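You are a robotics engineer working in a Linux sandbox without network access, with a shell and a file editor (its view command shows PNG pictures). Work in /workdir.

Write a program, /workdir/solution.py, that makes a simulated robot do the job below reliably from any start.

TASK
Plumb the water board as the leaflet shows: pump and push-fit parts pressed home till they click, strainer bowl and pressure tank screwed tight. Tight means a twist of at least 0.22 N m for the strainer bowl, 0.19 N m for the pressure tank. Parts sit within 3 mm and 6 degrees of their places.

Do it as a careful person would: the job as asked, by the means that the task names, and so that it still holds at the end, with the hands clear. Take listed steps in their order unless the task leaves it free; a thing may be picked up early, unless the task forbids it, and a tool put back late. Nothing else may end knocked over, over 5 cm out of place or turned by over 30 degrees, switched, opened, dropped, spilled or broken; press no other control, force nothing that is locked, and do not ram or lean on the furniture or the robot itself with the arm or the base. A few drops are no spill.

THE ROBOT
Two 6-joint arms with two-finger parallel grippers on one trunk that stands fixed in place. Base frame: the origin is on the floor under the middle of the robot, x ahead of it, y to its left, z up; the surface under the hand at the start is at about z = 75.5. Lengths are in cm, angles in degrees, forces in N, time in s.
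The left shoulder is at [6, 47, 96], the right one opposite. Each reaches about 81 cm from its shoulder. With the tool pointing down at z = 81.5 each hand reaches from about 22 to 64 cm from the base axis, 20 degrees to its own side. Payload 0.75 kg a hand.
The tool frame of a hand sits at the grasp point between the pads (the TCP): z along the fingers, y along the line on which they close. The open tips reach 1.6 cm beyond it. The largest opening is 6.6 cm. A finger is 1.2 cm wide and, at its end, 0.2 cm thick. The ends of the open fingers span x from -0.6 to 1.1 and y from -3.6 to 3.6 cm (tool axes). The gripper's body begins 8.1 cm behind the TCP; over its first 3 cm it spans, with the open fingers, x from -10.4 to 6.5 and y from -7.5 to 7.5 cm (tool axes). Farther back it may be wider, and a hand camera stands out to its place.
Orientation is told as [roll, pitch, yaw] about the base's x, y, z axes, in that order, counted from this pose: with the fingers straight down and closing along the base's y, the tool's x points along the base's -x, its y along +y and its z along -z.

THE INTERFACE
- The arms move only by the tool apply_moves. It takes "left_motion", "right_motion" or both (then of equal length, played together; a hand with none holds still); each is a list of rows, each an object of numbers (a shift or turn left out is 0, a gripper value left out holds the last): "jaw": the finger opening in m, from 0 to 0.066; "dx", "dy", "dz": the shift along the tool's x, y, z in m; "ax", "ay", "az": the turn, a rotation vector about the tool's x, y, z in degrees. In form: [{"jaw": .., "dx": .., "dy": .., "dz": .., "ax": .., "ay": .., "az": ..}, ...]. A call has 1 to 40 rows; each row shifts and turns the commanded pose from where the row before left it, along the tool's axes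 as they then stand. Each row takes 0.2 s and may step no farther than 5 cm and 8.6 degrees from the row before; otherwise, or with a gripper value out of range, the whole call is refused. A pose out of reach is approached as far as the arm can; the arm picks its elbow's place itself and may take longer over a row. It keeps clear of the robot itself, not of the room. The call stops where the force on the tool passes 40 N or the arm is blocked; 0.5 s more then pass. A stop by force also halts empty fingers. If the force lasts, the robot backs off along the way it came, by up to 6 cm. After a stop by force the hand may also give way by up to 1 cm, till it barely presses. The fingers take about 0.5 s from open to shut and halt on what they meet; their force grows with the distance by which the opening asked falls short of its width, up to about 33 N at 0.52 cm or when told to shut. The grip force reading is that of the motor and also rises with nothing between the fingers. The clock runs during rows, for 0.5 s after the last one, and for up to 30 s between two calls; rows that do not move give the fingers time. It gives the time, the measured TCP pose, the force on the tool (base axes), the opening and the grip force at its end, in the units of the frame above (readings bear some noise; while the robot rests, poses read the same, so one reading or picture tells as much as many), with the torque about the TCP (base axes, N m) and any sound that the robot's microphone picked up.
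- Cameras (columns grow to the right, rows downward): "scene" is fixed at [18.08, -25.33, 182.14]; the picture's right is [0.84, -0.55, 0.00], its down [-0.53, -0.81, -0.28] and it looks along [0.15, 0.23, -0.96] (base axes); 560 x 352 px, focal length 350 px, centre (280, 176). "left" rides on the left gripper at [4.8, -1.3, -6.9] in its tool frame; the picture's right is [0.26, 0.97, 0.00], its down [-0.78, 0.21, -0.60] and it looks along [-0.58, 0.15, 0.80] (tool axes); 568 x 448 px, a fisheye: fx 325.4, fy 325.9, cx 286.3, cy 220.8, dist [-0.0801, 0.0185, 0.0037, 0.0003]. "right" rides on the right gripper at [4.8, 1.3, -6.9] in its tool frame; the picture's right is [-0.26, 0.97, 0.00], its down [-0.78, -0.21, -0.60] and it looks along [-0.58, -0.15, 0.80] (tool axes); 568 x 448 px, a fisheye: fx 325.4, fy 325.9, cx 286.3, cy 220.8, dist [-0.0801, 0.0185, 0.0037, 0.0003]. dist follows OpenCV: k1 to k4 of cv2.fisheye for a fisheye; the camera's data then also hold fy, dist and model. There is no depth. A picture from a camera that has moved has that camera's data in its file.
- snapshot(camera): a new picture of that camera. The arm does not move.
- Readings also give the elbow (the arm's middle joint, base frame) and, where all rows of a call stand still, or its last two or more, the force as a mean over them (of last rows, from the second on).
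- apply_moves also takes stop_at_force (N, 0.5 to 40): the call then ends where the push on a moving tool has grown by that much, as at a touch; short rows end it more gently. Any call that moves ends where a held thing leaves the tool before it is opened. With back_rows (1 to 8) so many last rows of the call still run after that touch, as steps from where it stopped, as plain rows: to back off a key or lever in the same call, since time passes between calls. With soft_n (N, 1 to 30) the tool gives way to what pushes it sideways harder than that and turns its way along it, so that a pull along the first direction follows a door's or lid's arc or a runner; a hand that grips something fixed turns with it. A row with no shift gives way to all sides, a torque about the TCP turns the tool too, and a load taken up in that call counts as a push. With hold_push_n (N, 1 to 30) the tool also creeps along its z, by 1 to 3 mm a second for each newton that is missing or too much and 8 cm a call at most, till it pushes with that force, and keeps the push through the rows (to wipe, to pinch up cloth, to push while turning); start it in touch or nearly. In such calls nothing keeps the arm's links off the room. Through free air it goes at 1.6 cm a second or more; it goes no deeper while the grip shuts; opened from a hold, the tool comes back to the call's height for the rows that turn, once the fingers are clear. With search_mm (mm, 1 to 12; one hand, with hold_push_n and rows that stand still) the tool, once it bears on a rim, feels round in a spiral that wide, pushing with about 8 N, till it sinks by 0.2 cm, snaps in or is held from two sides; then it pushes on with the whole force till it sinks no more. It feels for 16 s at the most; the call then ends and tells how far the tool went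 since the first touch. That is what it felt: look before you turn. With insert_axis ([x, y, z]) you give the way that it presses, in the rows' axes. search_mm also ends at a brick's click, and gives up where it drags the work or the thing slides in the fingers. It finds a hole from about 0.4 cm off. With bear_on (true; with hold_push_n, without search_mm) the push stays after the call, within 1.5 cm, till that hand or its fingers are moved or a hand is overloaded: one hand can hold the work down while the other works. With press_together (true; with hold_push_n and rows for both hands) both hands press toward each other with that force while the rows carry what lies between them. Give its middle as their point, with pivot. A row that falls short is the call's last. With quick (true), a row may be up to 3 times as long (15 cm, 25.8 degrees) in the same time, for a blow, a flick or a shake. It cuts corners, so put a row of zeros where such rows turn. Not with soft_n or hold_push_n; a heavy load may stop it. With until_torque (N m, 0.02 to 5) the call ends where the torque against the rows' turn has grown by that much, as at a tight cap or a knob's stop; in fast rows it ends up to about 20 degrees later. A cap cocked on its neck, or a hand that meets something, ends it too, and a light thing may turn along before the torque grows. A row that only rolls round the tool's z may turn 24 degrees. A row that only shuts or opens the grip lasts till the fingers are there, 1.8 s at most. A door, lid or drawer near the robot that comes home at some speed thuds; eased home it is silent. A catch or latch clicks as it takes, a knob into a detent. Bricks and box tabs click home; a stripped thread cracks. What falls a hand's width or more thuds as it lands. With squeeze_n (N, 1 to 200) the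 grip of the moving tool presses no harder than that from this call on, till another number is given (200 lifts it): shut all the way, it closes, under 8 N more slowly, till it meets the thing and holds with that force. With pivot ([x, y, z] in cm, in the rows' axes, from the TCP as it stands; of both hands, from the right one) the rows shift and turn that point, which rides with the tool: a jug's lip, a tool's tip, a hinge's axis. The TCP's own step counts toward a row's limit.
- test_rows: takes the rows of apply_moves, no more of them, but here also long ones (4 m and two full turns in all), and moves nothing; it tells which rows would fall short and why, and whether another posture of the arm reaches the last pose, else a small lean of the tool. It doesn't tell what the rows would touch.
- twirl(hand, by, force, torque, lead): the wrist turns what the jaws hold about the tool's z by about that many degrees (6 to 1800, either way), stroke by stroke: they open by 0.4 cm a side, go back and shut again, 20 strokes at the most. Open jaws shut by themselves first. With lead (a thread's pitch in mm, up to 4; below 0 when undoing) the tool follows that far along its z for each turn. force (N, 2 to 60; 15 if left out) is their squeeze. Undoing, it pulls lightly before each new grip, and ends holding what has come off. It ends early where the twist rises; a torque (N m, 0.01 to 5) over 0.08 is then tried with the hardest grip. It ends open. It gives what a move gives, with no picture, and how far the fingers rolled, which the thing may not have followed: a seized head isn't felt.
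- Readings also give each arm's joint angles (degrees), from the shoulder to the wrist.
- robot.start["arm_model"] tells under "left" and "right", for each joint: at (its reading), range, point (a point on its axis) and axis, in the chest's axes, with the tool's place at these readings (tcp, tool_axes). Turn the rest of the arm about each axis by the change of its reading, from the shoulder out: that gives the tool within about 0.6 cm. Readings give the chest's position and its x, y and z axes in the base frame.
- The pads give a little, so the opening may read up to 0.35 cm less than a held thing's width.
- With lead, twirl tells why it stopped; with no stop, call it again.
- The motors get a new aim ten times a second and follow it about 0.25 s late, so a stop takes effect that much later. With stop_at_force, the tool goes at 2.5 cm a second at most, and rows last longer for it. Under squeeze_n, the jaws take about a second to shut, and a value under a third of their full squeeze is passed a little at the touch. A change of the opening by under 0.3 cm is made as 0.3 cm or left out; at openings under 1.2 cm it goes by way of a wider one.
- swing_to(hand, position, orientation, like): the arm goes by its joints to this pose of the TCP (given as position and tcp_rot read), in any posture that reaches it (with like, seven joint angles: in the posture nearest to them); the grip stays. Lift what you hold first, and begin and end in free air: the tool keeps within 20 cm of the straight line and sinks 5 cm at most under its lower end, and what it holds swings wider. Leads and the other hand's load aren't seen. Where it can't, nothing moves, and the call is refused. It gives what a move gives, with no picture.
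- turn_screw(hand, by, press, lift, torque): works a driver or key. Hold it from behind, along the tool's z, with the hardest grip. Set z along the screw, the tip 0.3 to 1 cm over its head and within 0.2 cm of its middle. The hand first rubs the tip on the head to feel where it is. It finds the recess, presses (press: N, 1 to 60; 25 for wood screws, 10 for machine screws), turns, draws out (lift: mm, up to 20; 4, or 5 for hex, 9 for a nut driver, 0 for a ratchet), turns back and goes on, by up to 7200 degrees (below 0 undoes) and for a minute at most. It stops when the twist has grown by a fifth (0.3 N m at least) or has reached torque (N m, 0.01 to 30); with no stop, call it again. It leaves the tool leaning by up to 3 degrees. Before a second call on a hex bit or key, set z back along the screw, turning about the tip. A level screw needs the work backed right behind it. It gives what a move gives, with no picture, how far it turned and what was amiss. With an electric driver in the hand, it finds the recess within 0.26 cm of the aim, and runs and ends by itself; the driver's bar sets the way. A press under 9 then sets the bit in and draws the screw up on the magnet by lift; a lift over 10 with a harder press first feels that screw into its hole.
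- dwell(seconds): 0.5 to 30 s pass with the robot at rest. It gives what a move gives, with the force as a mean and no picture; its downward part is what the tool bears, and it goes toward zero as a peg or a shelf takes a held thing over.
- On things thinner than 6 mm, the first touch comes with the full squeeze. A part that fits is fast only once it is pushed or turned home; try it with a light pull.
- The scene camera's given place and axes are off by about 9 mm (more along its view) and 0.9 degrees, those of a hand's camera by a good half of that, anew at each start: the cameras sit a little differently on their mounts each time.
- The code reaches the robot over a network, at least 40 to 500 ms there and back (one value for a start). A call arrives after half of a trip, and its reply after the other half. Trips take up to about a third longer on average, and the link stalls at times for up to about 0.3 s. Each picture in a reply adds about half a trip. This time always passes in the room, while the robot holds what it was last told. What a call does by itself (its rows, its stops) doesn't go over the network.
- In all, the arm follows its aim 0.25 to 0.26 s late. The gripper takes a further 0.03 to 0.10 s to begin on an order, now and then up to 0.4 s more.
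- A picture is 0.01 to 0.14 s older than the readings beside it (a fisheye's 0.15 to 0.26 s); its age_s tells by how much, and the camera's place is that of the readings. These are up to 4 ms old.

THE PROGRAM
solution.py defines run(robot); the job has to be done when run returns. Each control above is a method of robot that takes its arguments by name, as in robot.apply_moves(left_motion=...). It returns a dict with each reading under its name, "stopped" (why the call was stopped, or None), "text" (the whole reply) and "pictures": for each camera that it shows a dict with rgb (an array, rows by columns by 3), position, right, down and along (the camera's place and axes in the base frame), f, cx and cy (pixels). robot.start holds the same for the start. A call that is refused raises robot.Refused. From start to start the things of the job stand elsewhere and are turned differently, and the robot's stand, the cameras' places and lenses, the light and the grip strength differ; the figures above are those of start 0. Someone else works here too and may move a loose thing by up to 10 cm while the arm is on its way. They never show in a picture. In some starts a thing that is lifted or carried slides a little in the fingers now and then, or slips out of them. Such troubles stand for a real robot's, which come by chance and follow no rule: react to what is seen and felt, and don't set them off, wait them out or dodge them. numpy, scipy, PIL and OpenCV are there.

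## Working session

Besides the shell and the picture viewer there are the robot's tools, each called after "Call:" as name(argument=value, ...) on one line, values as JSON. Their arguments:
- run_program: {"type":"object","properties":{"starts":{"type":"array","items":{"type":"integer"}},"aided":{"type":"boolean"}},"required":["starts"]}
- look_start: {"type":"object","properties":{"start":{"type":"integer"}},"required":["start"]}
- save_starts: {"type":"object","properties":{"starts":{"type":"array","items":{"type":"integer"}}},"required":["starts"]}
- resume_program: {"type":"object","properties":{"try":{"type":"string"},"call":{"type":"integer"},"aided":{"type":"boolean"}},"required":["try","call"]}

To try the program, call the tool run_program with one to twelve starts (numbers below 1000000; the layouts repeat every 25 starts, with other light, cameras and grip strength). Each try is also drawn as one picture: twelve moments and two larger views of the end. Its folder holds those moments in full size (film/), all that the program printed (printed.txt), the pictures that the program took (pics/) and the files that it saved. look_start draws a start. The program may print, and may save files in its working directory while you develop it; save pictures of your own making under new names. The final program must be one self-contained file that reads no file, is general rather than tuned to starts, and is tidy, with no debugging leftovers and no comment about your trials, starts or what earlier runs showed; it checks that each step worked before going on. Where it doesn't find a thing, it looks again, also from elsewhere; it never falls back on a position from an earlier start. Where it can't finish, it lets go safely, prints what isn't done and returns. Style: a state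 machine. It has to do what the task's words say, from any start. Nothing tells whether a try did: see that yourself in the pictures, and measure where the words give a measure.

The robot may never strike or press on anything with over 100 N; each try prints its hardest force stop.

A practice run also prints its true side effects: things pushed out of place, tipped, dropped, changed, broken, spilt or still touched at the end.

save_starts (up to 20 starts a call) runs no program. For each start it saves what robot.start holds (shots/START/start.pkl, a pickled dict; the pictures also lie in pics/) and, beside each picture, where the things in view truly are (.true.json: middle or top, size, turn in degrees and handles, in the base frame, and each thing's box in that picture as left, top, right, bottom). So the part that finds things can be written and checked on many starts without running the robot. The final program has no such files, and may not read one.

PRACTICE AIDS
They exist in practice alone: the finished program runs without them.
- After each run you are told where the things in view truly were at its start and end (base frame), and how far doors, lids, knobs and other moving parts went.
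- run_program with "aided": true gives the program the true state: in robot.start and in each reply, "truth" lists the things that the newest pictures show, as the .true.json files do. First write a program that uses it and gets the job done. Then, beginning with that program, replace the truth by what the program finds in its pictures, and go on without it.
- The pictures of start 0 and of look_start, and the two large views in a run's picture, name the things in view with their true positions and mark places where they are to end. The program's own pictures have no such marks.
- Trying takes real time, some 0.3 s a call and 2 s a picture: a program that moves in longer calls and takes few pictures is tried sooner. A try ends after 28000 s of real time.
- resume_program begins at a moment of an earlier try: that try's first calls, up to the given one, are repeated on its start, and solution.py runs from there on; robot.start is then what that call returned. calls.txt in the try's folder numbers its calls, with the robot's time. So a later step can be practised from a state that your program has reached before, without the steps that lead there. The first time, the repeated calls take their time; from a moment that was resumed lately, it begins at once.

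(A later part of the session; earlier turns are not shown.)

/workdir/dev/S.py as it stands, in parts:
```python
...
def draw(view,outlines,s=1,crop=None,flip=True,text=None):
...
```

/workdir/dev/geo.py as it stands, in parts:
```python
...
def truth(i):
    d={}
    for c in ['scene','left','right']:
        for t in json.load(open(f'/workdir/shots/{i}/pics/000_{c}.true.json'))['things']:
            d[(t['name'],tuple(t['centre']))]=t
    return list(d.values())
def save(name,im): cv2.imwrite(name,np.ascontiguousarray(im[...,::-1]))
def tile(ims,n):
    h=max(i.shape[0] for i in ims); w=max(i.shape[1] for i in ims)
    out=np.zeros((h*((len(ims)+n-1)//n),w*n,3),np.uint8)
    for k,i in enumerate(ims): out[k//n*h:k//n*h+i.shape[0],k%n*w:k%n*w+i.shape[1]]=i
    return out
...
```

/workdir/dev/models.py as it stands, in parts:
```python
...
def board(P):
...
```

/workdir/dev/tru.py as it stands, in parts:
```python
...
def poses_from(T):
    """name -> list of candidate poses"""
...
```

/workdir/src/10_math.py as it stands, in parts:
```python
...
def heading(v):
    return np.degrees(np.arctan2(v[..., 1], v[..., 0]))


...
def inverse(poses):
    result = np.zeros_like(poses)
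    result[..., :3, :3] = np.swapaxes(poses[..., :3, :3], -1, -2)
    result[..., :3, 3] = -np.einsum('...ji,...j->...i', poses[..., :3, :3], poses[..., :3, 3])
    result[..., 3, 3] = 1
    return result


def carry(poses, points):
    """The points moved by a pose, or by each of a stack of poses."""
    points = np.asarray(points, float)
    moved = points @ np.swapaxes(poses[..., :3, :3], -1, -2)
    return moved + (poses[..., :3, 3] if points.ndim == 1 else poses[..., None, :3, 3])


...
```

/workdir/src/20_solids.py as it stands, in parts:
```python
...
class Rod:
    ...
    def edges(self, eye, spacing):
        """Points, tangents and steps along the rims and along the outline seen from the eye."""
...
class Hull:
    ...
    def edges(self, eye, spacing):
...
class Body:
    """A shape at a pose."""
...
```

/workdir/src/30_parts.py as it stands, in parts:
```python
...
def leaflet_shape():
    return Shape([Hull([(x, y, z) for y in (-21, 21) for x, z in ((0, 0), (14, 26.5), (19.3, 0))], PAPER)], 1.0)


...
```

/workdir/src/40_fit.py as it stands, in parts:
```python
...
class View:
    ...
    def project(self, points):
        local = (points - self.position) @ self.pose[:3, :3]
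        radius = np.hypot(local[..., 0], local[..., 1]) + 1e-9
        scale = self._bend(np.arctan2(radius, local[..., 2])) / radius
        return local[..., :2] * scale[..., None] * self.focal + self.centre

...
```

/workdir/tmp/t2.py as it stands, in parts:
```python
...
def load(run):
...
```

```bash
cd /workdir; cat dev/S.py dev/lib0.py dev/tru.py; echo ------; cat solution.py; echo -----; cat tmp/t2.py
```

```text
import os; os.environ['OPENBLAS_NUM_THREADS']='1'
import glob as _g
for _f in sorted(_g.glob('/workdir/src/*.py')): exec(compile(open(_f).read(),_f,'exec'))
import pickle,json,time,sys
from geo import save,tile,start,truth,calls
np.set_printoptions(precision=2,suppress=True,linewidth=200)
def draw(view,outlines,s=1,crop=None,flip=True,text=None):
    im=cv2.resize(view.rgb,None,fx=s,fy=s,interpolation=cv2.INTER_CUBIC)
    for o in outlines:
        if o.view is not view: continue
        f=getattr(o,'found',np.ones(len(o)))
        for p,k in zip(view.project(o.points()),f):
            cv2.circle(im,tuple(int(v) for v in ((p+.5)*s-.5)*16),16 if s>1.5 else 8,(0,255,0) if k>.5 else (255,0,255),-1,cv2.LINE_AA,4)
    if crop is not None:
        c,r=crop; c=np.clip(c,r,view.size-r); im=im[int((c[1]-r)*s):int((c[1]+r)*s),int((c[0]-r)*s):int((c[0]+r)*s)]
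    if flip and view.dist is not None: im=im[::-1,::-1].copy()
    if text is not None: cv2.putText(im,str(text),(4,18),0,.55,(255,255,0),2)
    return im
def render(view,bodies,step=1):
    u,v=np.meshgrid(np.arange(0,view.size[0],step),np.arange(0,view.size[1],step))
    d,c,t,i=cast(bodies+view.hand,view.position,view.rays(np.stack([u,v],-1).reshape(-1,2).astype(float)))
    return c.reshape(u.shape+(3,)).astype(np.uint8)
import numpy as np, time, os, json, pickle
from scipy.spatial.transform import Rotation as Rot
R0=np.diag([-1.,1,-1])
def rx(a): return Rot.from_euler('x',a,degrees=True).as_matrix()
def ry(a): return Rot.from_euler('y',a,degrees=True).as_matrix()
def rz(a): return Rot.from_euler('z',a,degrees=True).as_matrix()
def rpy2R(r): return Rot.from_euler('xyz',r,degrees=True).as_matrix()@R0
def R2rpy(R): return Rot.from_matrix(R@R0).as_euler('xyz',degrees=True)
SH={'left':np.array([6,47,96.]),'right':np.array([6,-47,96.])}
SG={'left':-1,'right':1}
L1=np.hypot(30,6);L2=30.;L3=19.97;E0=np.degrees(np.arctan2(30,6));C=ry(-90)@R0
def fk(h,q):
    s=SG[h]; A=rz(s*q[0]); e=SH[h]+A@ry(q[1]-E0)@[L1,0,0]; B=A@ry(q[1]+q[2]-90)
    w=e+B@[L2,0,0]; R=B@rx(s*q[3])@ry(q[4])@rx(s*q[5])@C
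    return w+L3*R[:,2],R
def ik(h,p,R):
    s=SG[h]; w=p-L3*R[:,2]-SH[h]; hd=np.degrees(np.arctan2(w[1],w[0])); d=np.linalg.norm(w)
    if d>60.3: return None
    el=np.degrees(np.arcsin(w[2]/d)); a=np.degrees(np.arccos((L1*L1+d*d-L2*L2)/(2*L1*d))); b=np.degrees(np.arccos((L2*L2+d*d-L1*L1)/(2*L2*d)))
    q2=E0-el-a; q4=90-q2-(el-b)
    M=(rz(hd)@ry(q2+q4-90)).T@R@C.T
    e=Rot.from_matrix(M).as_euler('XYX',degrees=True)
    return np.array([s*hd,q2,q4,s*e[0],e[1],s*e[2]])
def tilted(h,p,tilt,roll=0,hd=None):
    if hd is None: hd=np.degrees(np.arctan2(p[1]-SH[h][1],p[0]-SH[h][0]))
    return rz(hd)@ry(-tilt)@R0@rz(roll)
class Bot:
    def __init__(s,robot):
        s.r=robot; s.last=robot.start; s.log=[]
        s.cmd={h:s.pose(h) for h in('left','right')}
    def pose(s,h): return np.array(s.last[h+'_position'],float),rpy2R(s.last[h+'_tcp_rot'])
    def rows(s,p0,R0_,p1,R1,step=4.0,ang=8.0,nmin=1):
        rv=Rot.from_matrix(R0_.T@R1).as_rotvec()
        n=max(nmin,int(np.ceil(np.linalg.norm(p1-p0)/step)),int(np.ceil(np.degrees(np.linalg.norm(rv))/ang)))
        out=[];R=R0_
        for i in range(n):
            d=R.T@(p1-p0)/n/100; a=np.degrees(rv)/n
            out.append(dict(dx=d[0],dy=d[1],dz=d[2],ax=a[0],ay=a[1],az=a[2]))
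            R=R@Rot.from_rotvec(rv/n).as_matrix()
        return [{k:float(v) for k,v in r.items()} for r in out]
    def go(s,h,p,R,jaw=None,frm='meas',step=4.0,still=0,**kw):
        p0,Rs=s.pose(h) if frm=='meas' else s.cmd[h]
        rows=s.rows(p0,Rs,np.array(p,float),R,step)+[{}]*still
        if jaw is not None: rows[0]['jaw']=jaw/100
        t=time.time()
        s.last=s.r.apply_moves(**{h+'_motion':rows},**kw)
        s.cmd[h]=(np.array(p,float),R)
        q,Q=s.pose(h)
        print(f'go {h} {np.round(p,2)} err {np.round(q-p,2)} {np.round(Rot.from_matrix(Q@R.T).as_rotvec(degrees=True),1)} F{s.last[h+"_contact_force"]} w={s.last[h+"_width"]} st={s.last["stopped"]} t={s.last["time"]} real={time.time()-t:.1f}',[ (k,v) for k,v in s.last.items() if 'reach' in k or 'sound' in k])
        return s.last
    def snap(s,h,tag=''):
        r=s.r.snapshot(camera=h); c=r['pictures'][h]
        d={k:v for k,v in s.last.items() if k not in('pictures','text')}
        s.log.append(dict(tag=tag,hand=h,cam=c,read=d,truth=r.get('truth')))
        pickle.dump(s.log,open('log.pkl','wb'))
        return c
class Rec:
    def __init__(s,robot):
        s._r=robot; s.start=robot.start; s.Refused=robot.Refused; s.f=open('calls.pkl','wb'); pickle.dump(('start',{},robot.start),s.f)
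    def __getattr__(s,n):
        def f(**kw):
            r=getattr(s._r,n)(**kw); pickle.dump((n,kw,r),s.f); s.f.flush(); return r
        return f
from S import *
def poses_from(T):
    """name -> list of candidate poses"""
    out={}; ris=[]
    for t in T:
        n=t['name']; c=np.array(t['centre']); yw=t['yaw']; h=t['size'][2]/2
        up=lambda dy=90:shift(c)@turn(Z,yw+dy)@shift(0,0,-h)
        def any_(dy=90):
            if t['tilt']<3: return [up(dy)]
            return [shift(c)@turn(Z,yw+a)@turn(Y,t['tilt'])@shift(0,0,-h) for a in(90,0,180,270)]
        if n=='parts board': out['rack' if t['size'][1]>20 else 'holder']=[shift(c[0],c[1],76.2)@turn(Z,yw+90)]
        elif 'pump' in n: out['pump']=[up()@shift(0,-.45,0)]
        elif 'link' in n: k=n.split()[0]; out[k+' link']=any_(90 if k=='long' else 0)
        elif 'valve' in n: out[n.split('-')[0]+' valve']=[up()@shift(.75,0,0)]
        elif 'riser' in n: ris.append(up())
        elif n=='leaflet': out[n]=[shift(c[0],c[1],74)@turn(Z,yw+90)@shift(-9.65,0,0)]
        else: out[n.split()[-1]]=any_()
    if 'rack' in out:
        for p in ris:
            y=carry(inverse(out['rack'][0]),p[:3,3])[1]
            if abs(y)<7: out[('blue','green','red')[int(round(y/5.2))+1]+' riser']=[p]
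    return out
------
import sys; sys.path.insert(0,'/workdir/dev')
from S import *
from lib0 import Rec
SURVEY=[(44,2,10,0,0),(31,14,0,0,-30),(44,22,30,45,70),(29,33,0,0,0),(29,52,0,0,30),(49,42,0,0,0),(66,33,15,0,0),(64,12,30,-25,-45),(57,-2,32,5,10)]
def run(robot):
    robot=Rec(robot); rig=Rig(robot); e=Eyes(rig)
    rig.bodies=[Body('unseen',Shape([box((22,95),(-75,75),(TABLE,88.5),WOOD)]),np.eye(4))]
    for a in (rig.right,rig.left):
        for x,y,tilt,h,roll in SURVEY:
            t=np.array([x,-a.sign*y,76.]); T=shift(t)@turn(Z,heading(t-a.shoulder)+a.sign*h)@turn(Y,-tilt)@pose(FINGERS_DOWN)@turn(Z,a.sign*roll)@shift(-a.mount[:3,3]-30*SIGHT)
            rig.travel(a,a.solve(T)); e.view(a)
        rig.park(a)
    robot.snapshot(camera='scene')
-----
import sys; sys.path.insert(0,'dev')
from S import *
class R: pass
def load(run):
    L=calls(run); r=R(); r.start=L[0][2]; rig=Rig(r); e=Eyes(rig); V=[]; T={}
    for a in rig.arms: V.append(e.view(a,r.start['pictures'][a.side]))
    for n,kw,x in L:
        for t in x.get('truth') or []: T.setdefault((t['name'],tuple(np.round(t['centre'])) if t['name'] in('riser pipe','parts board') else 0),t)
        if n=='apply_moves':
            for a in rig.arms: a.read(x)
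        elif n=='snapshot' and kw['camera']!='scene':
            V.append(e.view(getattr(rig,kw['camera']),x['pictures'][kw['camera']]))
            if len(V)==20: break
    return rig,e,V,list(T.values())
if __name__=='__main__':
  for s in eval(sys.argv[1]):
    rig,e,V,T=load(f'011_start{s}'); t=time.process_time()
    e.orient(V); m=e.calibrate(True)
    print(s,e.board.position,heading(e.board.pose[:3,0]).round(2),'n',[sum(x[0] is a for x in e.sightings) for a in rig.arms],'med',np.median(np.abs(m),0),'max',np.abs(m).max(0),'t %.1f'%(time.process_time()-t))
    for v in V: v.blurred={}
    rig.robot=None; pickle.dump((rig,e,V,T),open(f'tmp/sv{s}.pkl','wb'))
```

View /workdir/start0/pics/000_scene.png

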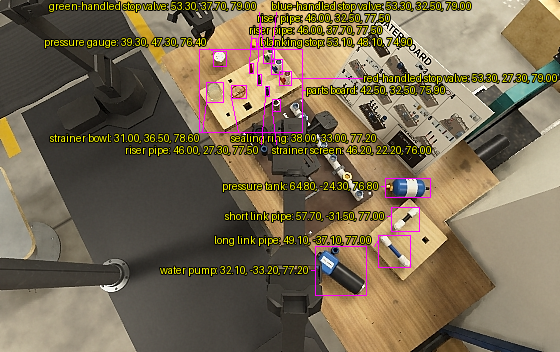

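```bash
cd /workdir; cat dev/geo.py | head -60; cat > tmp/v1.py <<'E'
import sys; sys.path.insert(0,'dev')
from S import *
s=int(sys.argv[1])
rig,e,V,T=pickle.load(open(f'tmp/sv{s}.pkl','rb'))
ims=[cv2.resize(draw(v,[],text=i),None,fx=.7,fy=.7,interpolation=cv2.INTER_AREA) for i,v in enumerate(V)]
save(tile(ims,5),'tmp/a.png')
for t in T: print(t)
E
python3 tmp/v1.py 3
```

```text
import numpy as np, cv2, json, pickle
from scipy.spatial.transform import Rotation as Rot
def camR(c): return np.array([c['right'],c['down'],c['along']],float).T
def proj(c,P,R=None,p=None):
    R=camR(c) if R is None else R; p=np.array(c['position']) if p is None else p
    q=(np.asarray(P,float)-p)@R
    if c.get('model')=='fisheye':
        r=np.hypot(q[...,0],q[...,1])+1e-12; th=np.arctan2(r,q[...,2]); k=c['dist']; t2=th*th
        d=th*(1+t2*(k[0]+t2*(k[1]+t2*(k[2]+t2*k[3]))))/r
        return np.stack([c['f']*d*q[...,0]+c['cx'],c['fy']*d*q[...,1]+c['cy']],-1)
    return np.stack([c['f']*q[...,0]/q[...,2]+c['cx'],c['f']*q[...,1]/q[...,2]+c['cy']],-1)
def ortho(c,z,x0,x1,y0,y1,s):
    xs=np.arange(x1,x0,-1/s); ys=np.arange(y1,y0,-1/s)
    P=np.stack(np.broadcast_arrays(xs[:,None],ys[None,:],z),-1)
    uv=proj(c,P).astype(np.float32)
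    return cv2.remap(c['rgb'],uv[...,0],uv[...,1],cv2.INTER_CUBIC)
def start(i): return pickle.load(open(f'/workdir/shots/{i}/start.pkl','rb'))
def truth(i):
    d={}
    for c in ['scene','left','right']:
        for t in json.load(open(f'/workdir/shots/{i}/pics/000_{c}.true.json'))['things']:
            d[(t['name'],tuple(t['centre']))]=t
    return list(d.values())
def save(name,im): cv2.imwrite(name,np.ascontiguousarray(im[...,::-1]))
def tile(ims,n):
    h=max(i.shape[0] for i in ims); w=max(i.shape[1] for i in ims)
    out=np.zeros((h*((len(ims)+n-1)//n),w*n,3),np.uint8)
    for k,i in enumerate(ims): out[k//n*h:k//n*h+i.shape[0],k%n*w:k%n*w+i.shape[1]]=i
    return out
def calls(run):
    out=[]; f=open(f'/workdir/runs/{run}/calls.pkl','rb')
    try:
        while True: out.append(pickle.load(f))
    except Exception: return outTraceback (most recent call last):
  File "/workdir/tmp/v1.py", line 6, in <module>
    save(tile(ims,5),'tmp/a.png')
    ~~~~^^^^^^^^^^^^^^^^^^^^^^^^^
  File "/workdir/dev/geo.py", line 24, in save
    def save(name,im): cv2.imwrite(name,np.ascontiguousarray(im[...,::-1]))
                                                             ~~^^^^^^^^^^
TypeError: string indices must be integers, not 'tuple'
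```

```bash
cd /workdir; sed -i "s/save(tile(ims,5),'tmp\/a.png')/save('tmp\/a.png',tile(ims,5))/" tmp/v1.py; python3 tmp/v1.py 3
```

```text
{'name': 'sealing ring', 'centre': [43.0, 18.0, 77.2], 'size': [5.0, 5.0, 0.4], 'yaw': -90.0, 'tilt': 0, 'foot_top_z': [77.0, 77.4]}
{'name': 'strainer screen', 'centre': [66.3, 6.9, 76.0], 'size': [2.4, 2.4, 4.0], 'yaw': 105.0, 'tilt': 0, 'foot_top_z': [74.0, 78.0]}
{'name': 'water pump', 'centre': [35.4, -49.7, 77.2], 'size': [15.6, 11.2, 6.4], 'yaw': -98.0, 'tilt': 0, 'foot_top_z': [74.0, 80.4]}
{'name': 'strainer bowl', 'centre': [36.0, 21.5, 78.6], 'size': [5.2, 5.2, 4.8], 'yaw': -90.0, 'tilt': 0, 'foot_top_z': [76.2, 81.0]}
{'name': 'long link pipe', 'centre': [32.2, -33.4, 75.0], 'size': [11.1, 2.1, 5.1], 'yaw': -97.0, 'tilt': 90, 'foot_top_z': [74.0, 76.1]}
{'name': 'short link pipe', 'centre': [57.7, -43.0, 77.0], 'size': [2.1, 9.6, 5.1], 'yaw': -90.0, 'tilt': 0, 'foot_top_z': [74.5, 79.6]}
{'name': 'pressure tank', 'centre': [62.5, -36.8, 77.3], 'size': [5.6, 5.6, 13.4], 'yaw': -49.0, 'tilt': 98, 'foot_top_z': [73.0, 81.5]}
{'name': 'pressure gauge', 'centre': [31.1, -4.1, 76.4], 'size': [4.2, 4.2, 4.7], 'yaw': -75.0, 'tilt': 0, 'foot_top_z': [74.0, 78.7]}
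{'name': 'blanking stop', 'centre': [50.0, 28.6, 74.9], 'size': [1.8, 1.8, 3.3], 'yaw': 7.0, 'tilt': 90, 'foot_top_z': [74.0, 75.8]}
{'name': 'riser pipe', 'centre': [51.0, 12.3, 77.5], 'size': [1.2, 1.2, 6.2], 'yaw': -90.0, 'tilt': 0, 'foot_top_z': [74.4, 80.6]}
{'name': 'riser pipe', 'centre': [51.0, 22.7, 77.5], 'size': [1.2, 1.2, 6.2], 'yaw': -90.0, 'tilt': 0, 'foot_top_z': [74.4, 80.6]}
{'name': 'riser pipe', 'centre': [51.0, 17.5, 77.5], 'size': [1.2, 1.2, 6.2], 'yaw': -90.0, 'tilt': 0, 'foot_top_z': [74.4, 80.6]}
{'name': 'blue-handled stop valve', 'centre': [58.3, 17.5, 79.0], 'size': [3.0, 3.5, 5.6], 'yaw': -90.0, 'tilt': 0, 'foot_top_z': [76.2, 81.8]}
{'name': 'red-handled stop valve', 'centre': [58.3, 12.3, 79.0], 'size': [3.0, 3.5, 5.6], 'yaw': -90.0, 'tilt': 0, 'foot_top_z': [76.2, 81.8]}
{'name': 'green-handled stop valve', 'centre': [58.3, 22.7, 79.0], 'size': [3.0, 3.5, 5.6], 'yaw': -90.0, 'tilt': 0, 'foot_top_z': [76.2, 81.8]}
{'name': 'parts board', 'centre': [47.5, 17.5, 75.9], 'size': [17.0, 31.0, 3.8], 'yaw': -90.0, 'tilt': 0, 'foot_top_z': [74.0, 77.8]}
{'name': 'parts board', 'centre': [54.5, -47.5, 75.1], 'size': [16.0, 19.0, 2.2], 'yaw': -90.0, 'tilt': 0, 'foot_top_z': [74.0, 76.2]}
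{'name': 'leaflet', 'centre': [83.9, -16.9, 87.3], 'size': [42.0, 19.3, 26.5], 'yaw': -85.0, 'tilt': 0, 'foot_top_z': [74.0, 100.5]}
```

View /workdir/tmp/a.png

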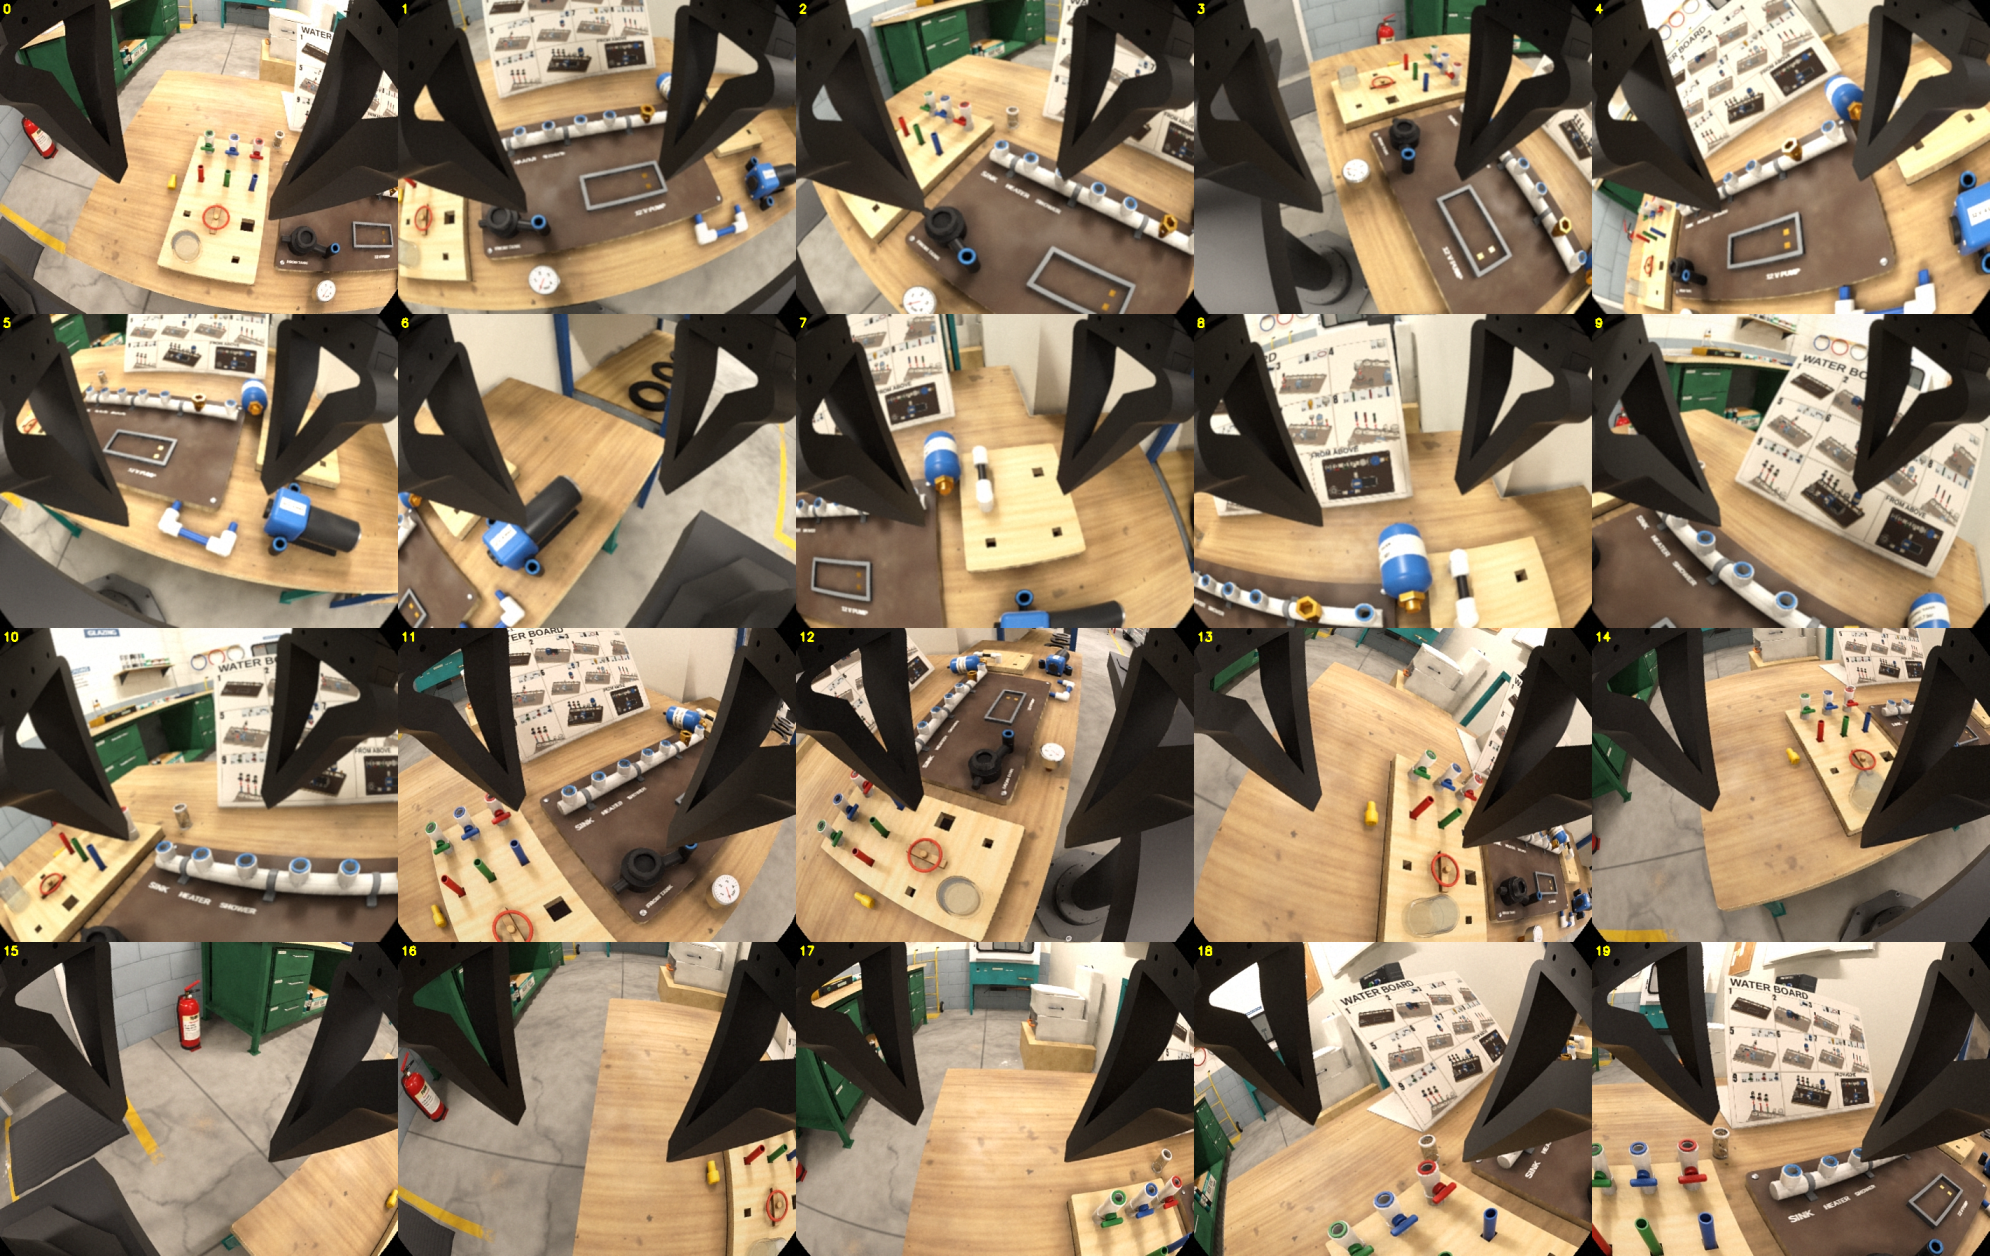

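```bash
cd /workdir; cat > tmp/lf.py <<'E'
import sys; sys.path.insert(0,'dev')
from S import *
from tru import poses_from
ims=[]
for s in (3,0):
    rig,e,V,T=pickle.load(open(f'tmp/sv{s}.pkl','rb'))
    P=poses_from(T); b=Body('leaflet',leaflet_shape(),P['leaflet'][0])
    for i in (18,19,9,8):
        v=V[i]; im=v.rgb.copy()
        for p in v.project(carry(b.pose,b.shape.edges(v.position)[0])): cv2.circle(im,tuple(int(x) for x in p),1,(255,0,255),-1)
        ims.append(im[::-1,::-1])
save('tmp/a.png',tile(ims,4))
for s in range(12):
    rig,e,V,T=pickle.load(open(f'tmp/sv{s}.pkl','rb')); P=poses_from(T)
    print(s,[(n,np.round(carry(inverse(e.board.pose),P[n][0][:3,3])[:2],1),round(heading(P[n][0][:3,0]))) for n in('leaflet','rack','holder')])
E
python3 tmp/lf.py
```

```text
0 [('leaflet', array([25.2, -1.7]), 7), ('rack', array([-0.3, 32.9]), 0), ('holder', array([ 12.5, -36. ]), 7)]
1 [('leaflet', array([22.8, -0.7]), -4), ('rack', array([-3.3, 31.6]), -2), ('holder', array([ 12.3, -34.4]), 12)]Traceback (most recent call last):
  File "/workdir/tmp/lf.py", line 15, in <module>
    print(s,[(n,np.round(carry(inverse(e.board.pose),P[n][0][:3,3])[:2],1),round(heading(P[n][0][:3,0]))) for n in('leaflet','rack','holder')])
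                                                     ~^^^
KeyError: 'leaflet'
```

View /workdir/tmp/a.png

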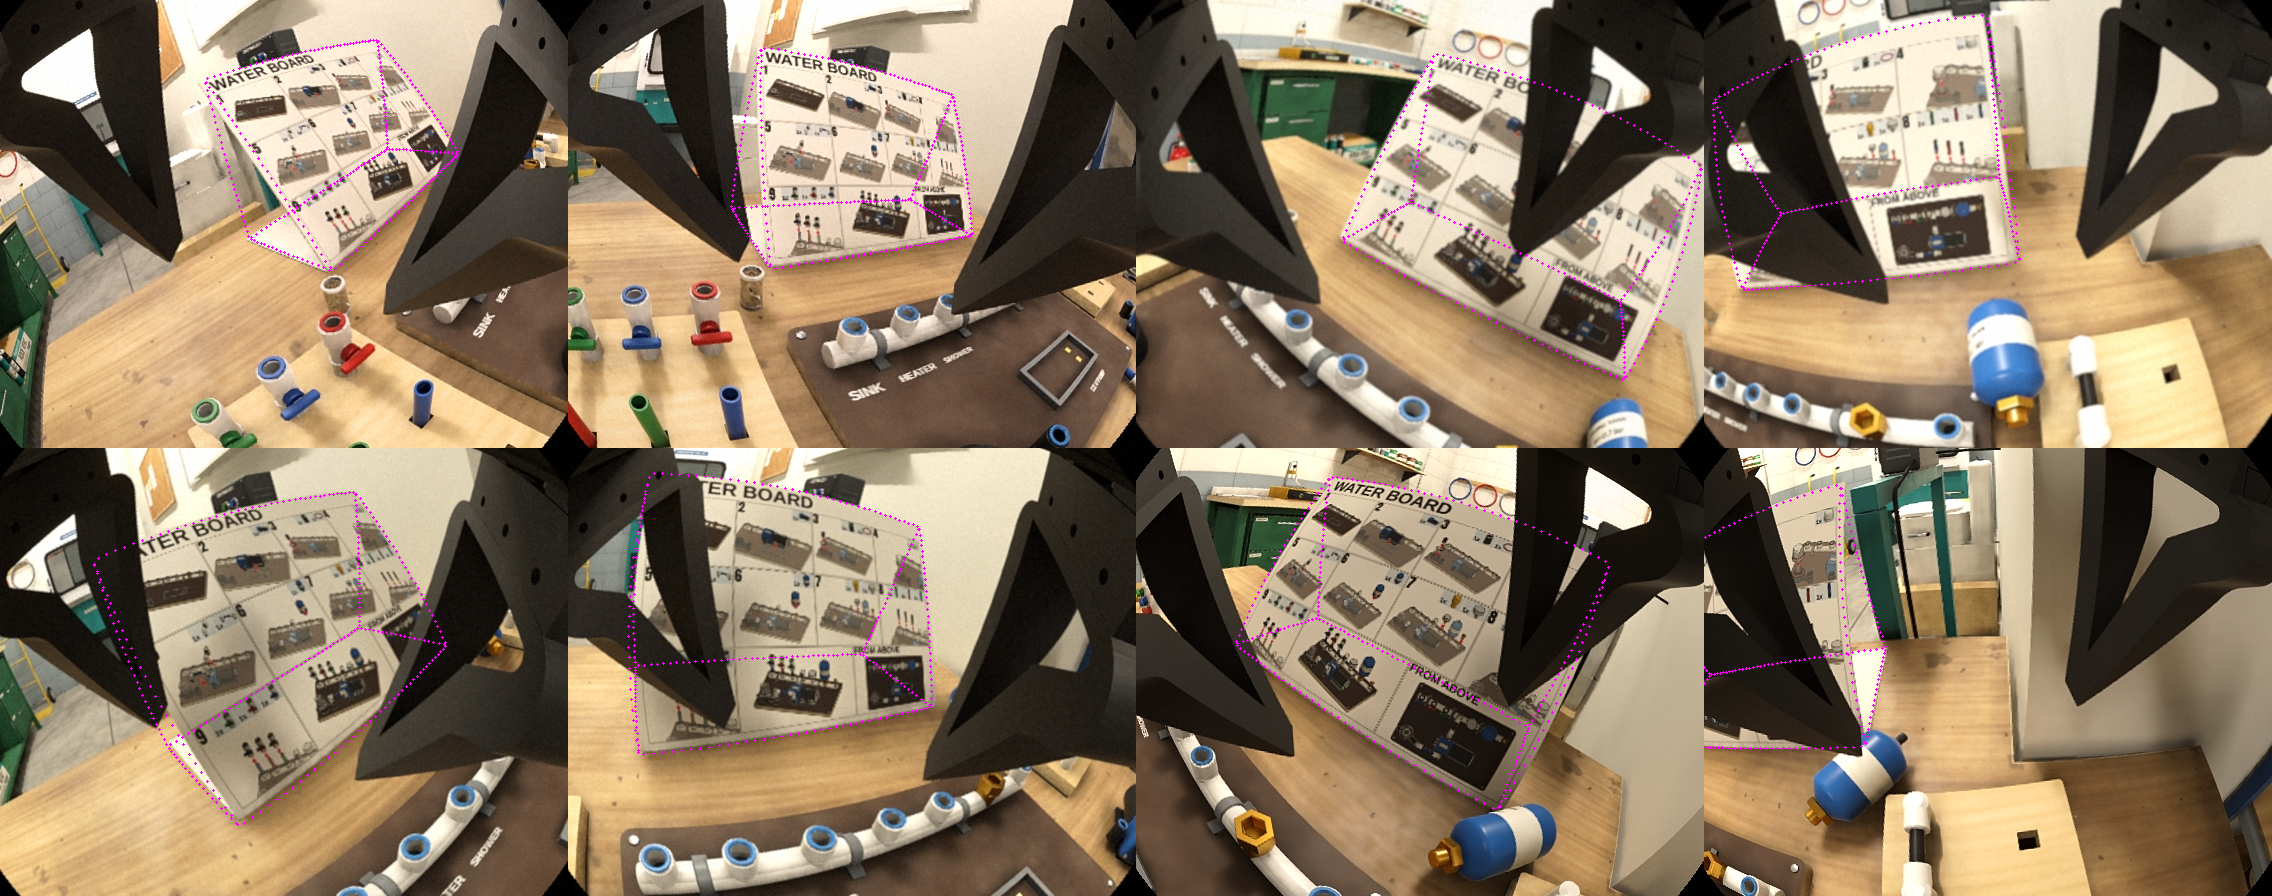

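```bash
cd /workdir; cat > tmp/lay2.py <<'E'
import sys; sys.path.insert(0,'dev')
from S import *
from tru import poses_from
for s in range(25):
    T=truth(s); 
    print(s,' '.join(f"{t['name'].replace('link pipe','').split()[-1][:5]}({t['centre'][0]:.0f},{t['centre'][1]:.0f}{'L' if t['tilt']>3 else ''})" for t in T if not any(k in t['name'] for k in('valve','riser','ring'))))
E
python3 tmp/lay2.py
```

```text
0 scree(46,22) pump(32,-33) bowl(31,36) long(49,-37) short(58,-32) tank(65,-24L) gauge(39,47) stop(53,48L) board(42,32)
1 scree(62,48) pump(41,-40) bowl(38,36) long(60,-36) short(61,-23) tank(37,-25L) gauge(76,28) stop(72,41L) board(50,32)
2 scree(36,21) pump(41,-39) bowl(43,30) long(57,-35) short(71,-12L) tank(67,-39) gauge(51,40) stop(36,7L) board(54,26)
3 scree(66,7) pump(35,-50) bowl(36,22) long(32,-33L) short(58,-43) tank(62,-37L) gauge(31,-4) stop(50,29L) board(48,18)
4 scree(64,4) pump(37,-30) bowl(35,36) long(66,-16L) short(71,-29L) tank(58,-36) gauge(46,46) stop(64,18L) can(38,-92)
5 scree(64,12) pump(35,-50) bowl(37,23) long(32,-27L) short(67,-48) tank(70,-32L) gauge(68,35) stop(34,4L) board(48,18)
6 scree(28,59) pump(33,-21) bowl(37,48) long(50,-24) short(57,-13) tank(59,-29) gauge(60,25) stop(29,23L) board(48,43)
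7 scree(56,33) pump(40,-27) bowl(42,50) long(55,-23) short(69,-13) tank(75,-21L) gauge(76,34) stop(33,46L) board(53,45)
8 scree(65,12) pump(35,-35) bowl(33,36) long(48,-32) short(57,-26) tank(72,-29L) gauge(67,26) stop(51,47L) board(44,32)
9 scree(31,15) pump(34,-36) bowl(36,36) long(66,-19L) short(53,-22) tank(75,-31L) gauge(45,21) stop(46,44L) board(48,32)
10 scree(77,32) pump(35,-32) bowl(37,45) long(38,-13) short(66,-32L) tank(64,-14L) gauge(66,27) stop(32,28L) board(48,41)
11 scree(36,21) pump(40,-31) bowl(41,36) long(67,-17) short(73,-33L) tank(64,-36) gauge(37,14) stop(71,47L) board(52,32)
12 scree(54,51) pump(31,-33) bowl(36,37) long(44,-32) short(60,-12L) tank(56,-28L) gauge(30,8) stop(57,21L) board(47,34)
13 scree(31,17) pump(34,-27) bowl(36,42) long(52,-34) short(63,-11) tank(72,-33L) gauge(42,52) stop(71,37L) board(48,38)
14 scree(32,18) pump(35,-34) bowl(35,40) long(53,-31) short(68,10L) tank(72,-33L) gauge(32,26) stop(72,32L) board(46,36)
15 scree(30,-14) pump(36,-36) bowl(36,36) long(50,-39) short(67,-19L) tank(71,-39L) gauge(66,15) stop(76,42L) board(48,33)
16 scree(33,38) pump(39,-32) bowl(42,42) long(68,-12L) short(60,-32) tank(72,-40L) gauge(32,12) stop(37,24L) board(54,37)
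17 scree(69,13) pump(41,-37) bowl(38,36) long(40,-22L) short(71,-16L) tank(78,-34L) gauge(51,45) stop(37,14L) board(50,32)
18 scree(60,30) pump(36,-44) bowl(35,22) long(48,-48) short(69,-43L) tank(73,-26L) gauge(42,33) stop(71,17L) board(47,18)
19 scree(58,55) pump(42,-32) bowl(38,41) long(54,-30) short(58,-16) tank(75,-32L) gauge(29,13) stop(29,29L) board(49,36)
20 scree(41,54) pump(37,-28) bowl(36,42) long(52,-33) short(66,-11L) tank(72,-35L) gauge(61,50) stop(31,16L) board(48,38)
21 scree(71,-19) pump(36,-48) bowl(34,21) long(51,-52) short(59,-46) tank(71,-36L) gauge(68,7) stop(61,32L) board(46,18)
22 scree(64,22) pump(35,-32) bowl(36,42) long(36,-17L) short(65,-15L) tank(67,-30L) gauge(39,54) stop(63,16L) board(48,38)
23 scree(49,45) pump(38,-33) bowl(41,36) long(52,-34) short(69,-18L) tank(63,-38) gauge(41,50) stop(57,22L) board(58,-34)
24 scree(54,33) pump(35,-51) bowl(37,20) long(29,-26L) short(68,-43) tank(68,-23L) gauge(63,-7L) stop(40,33L) board(48,16)
```

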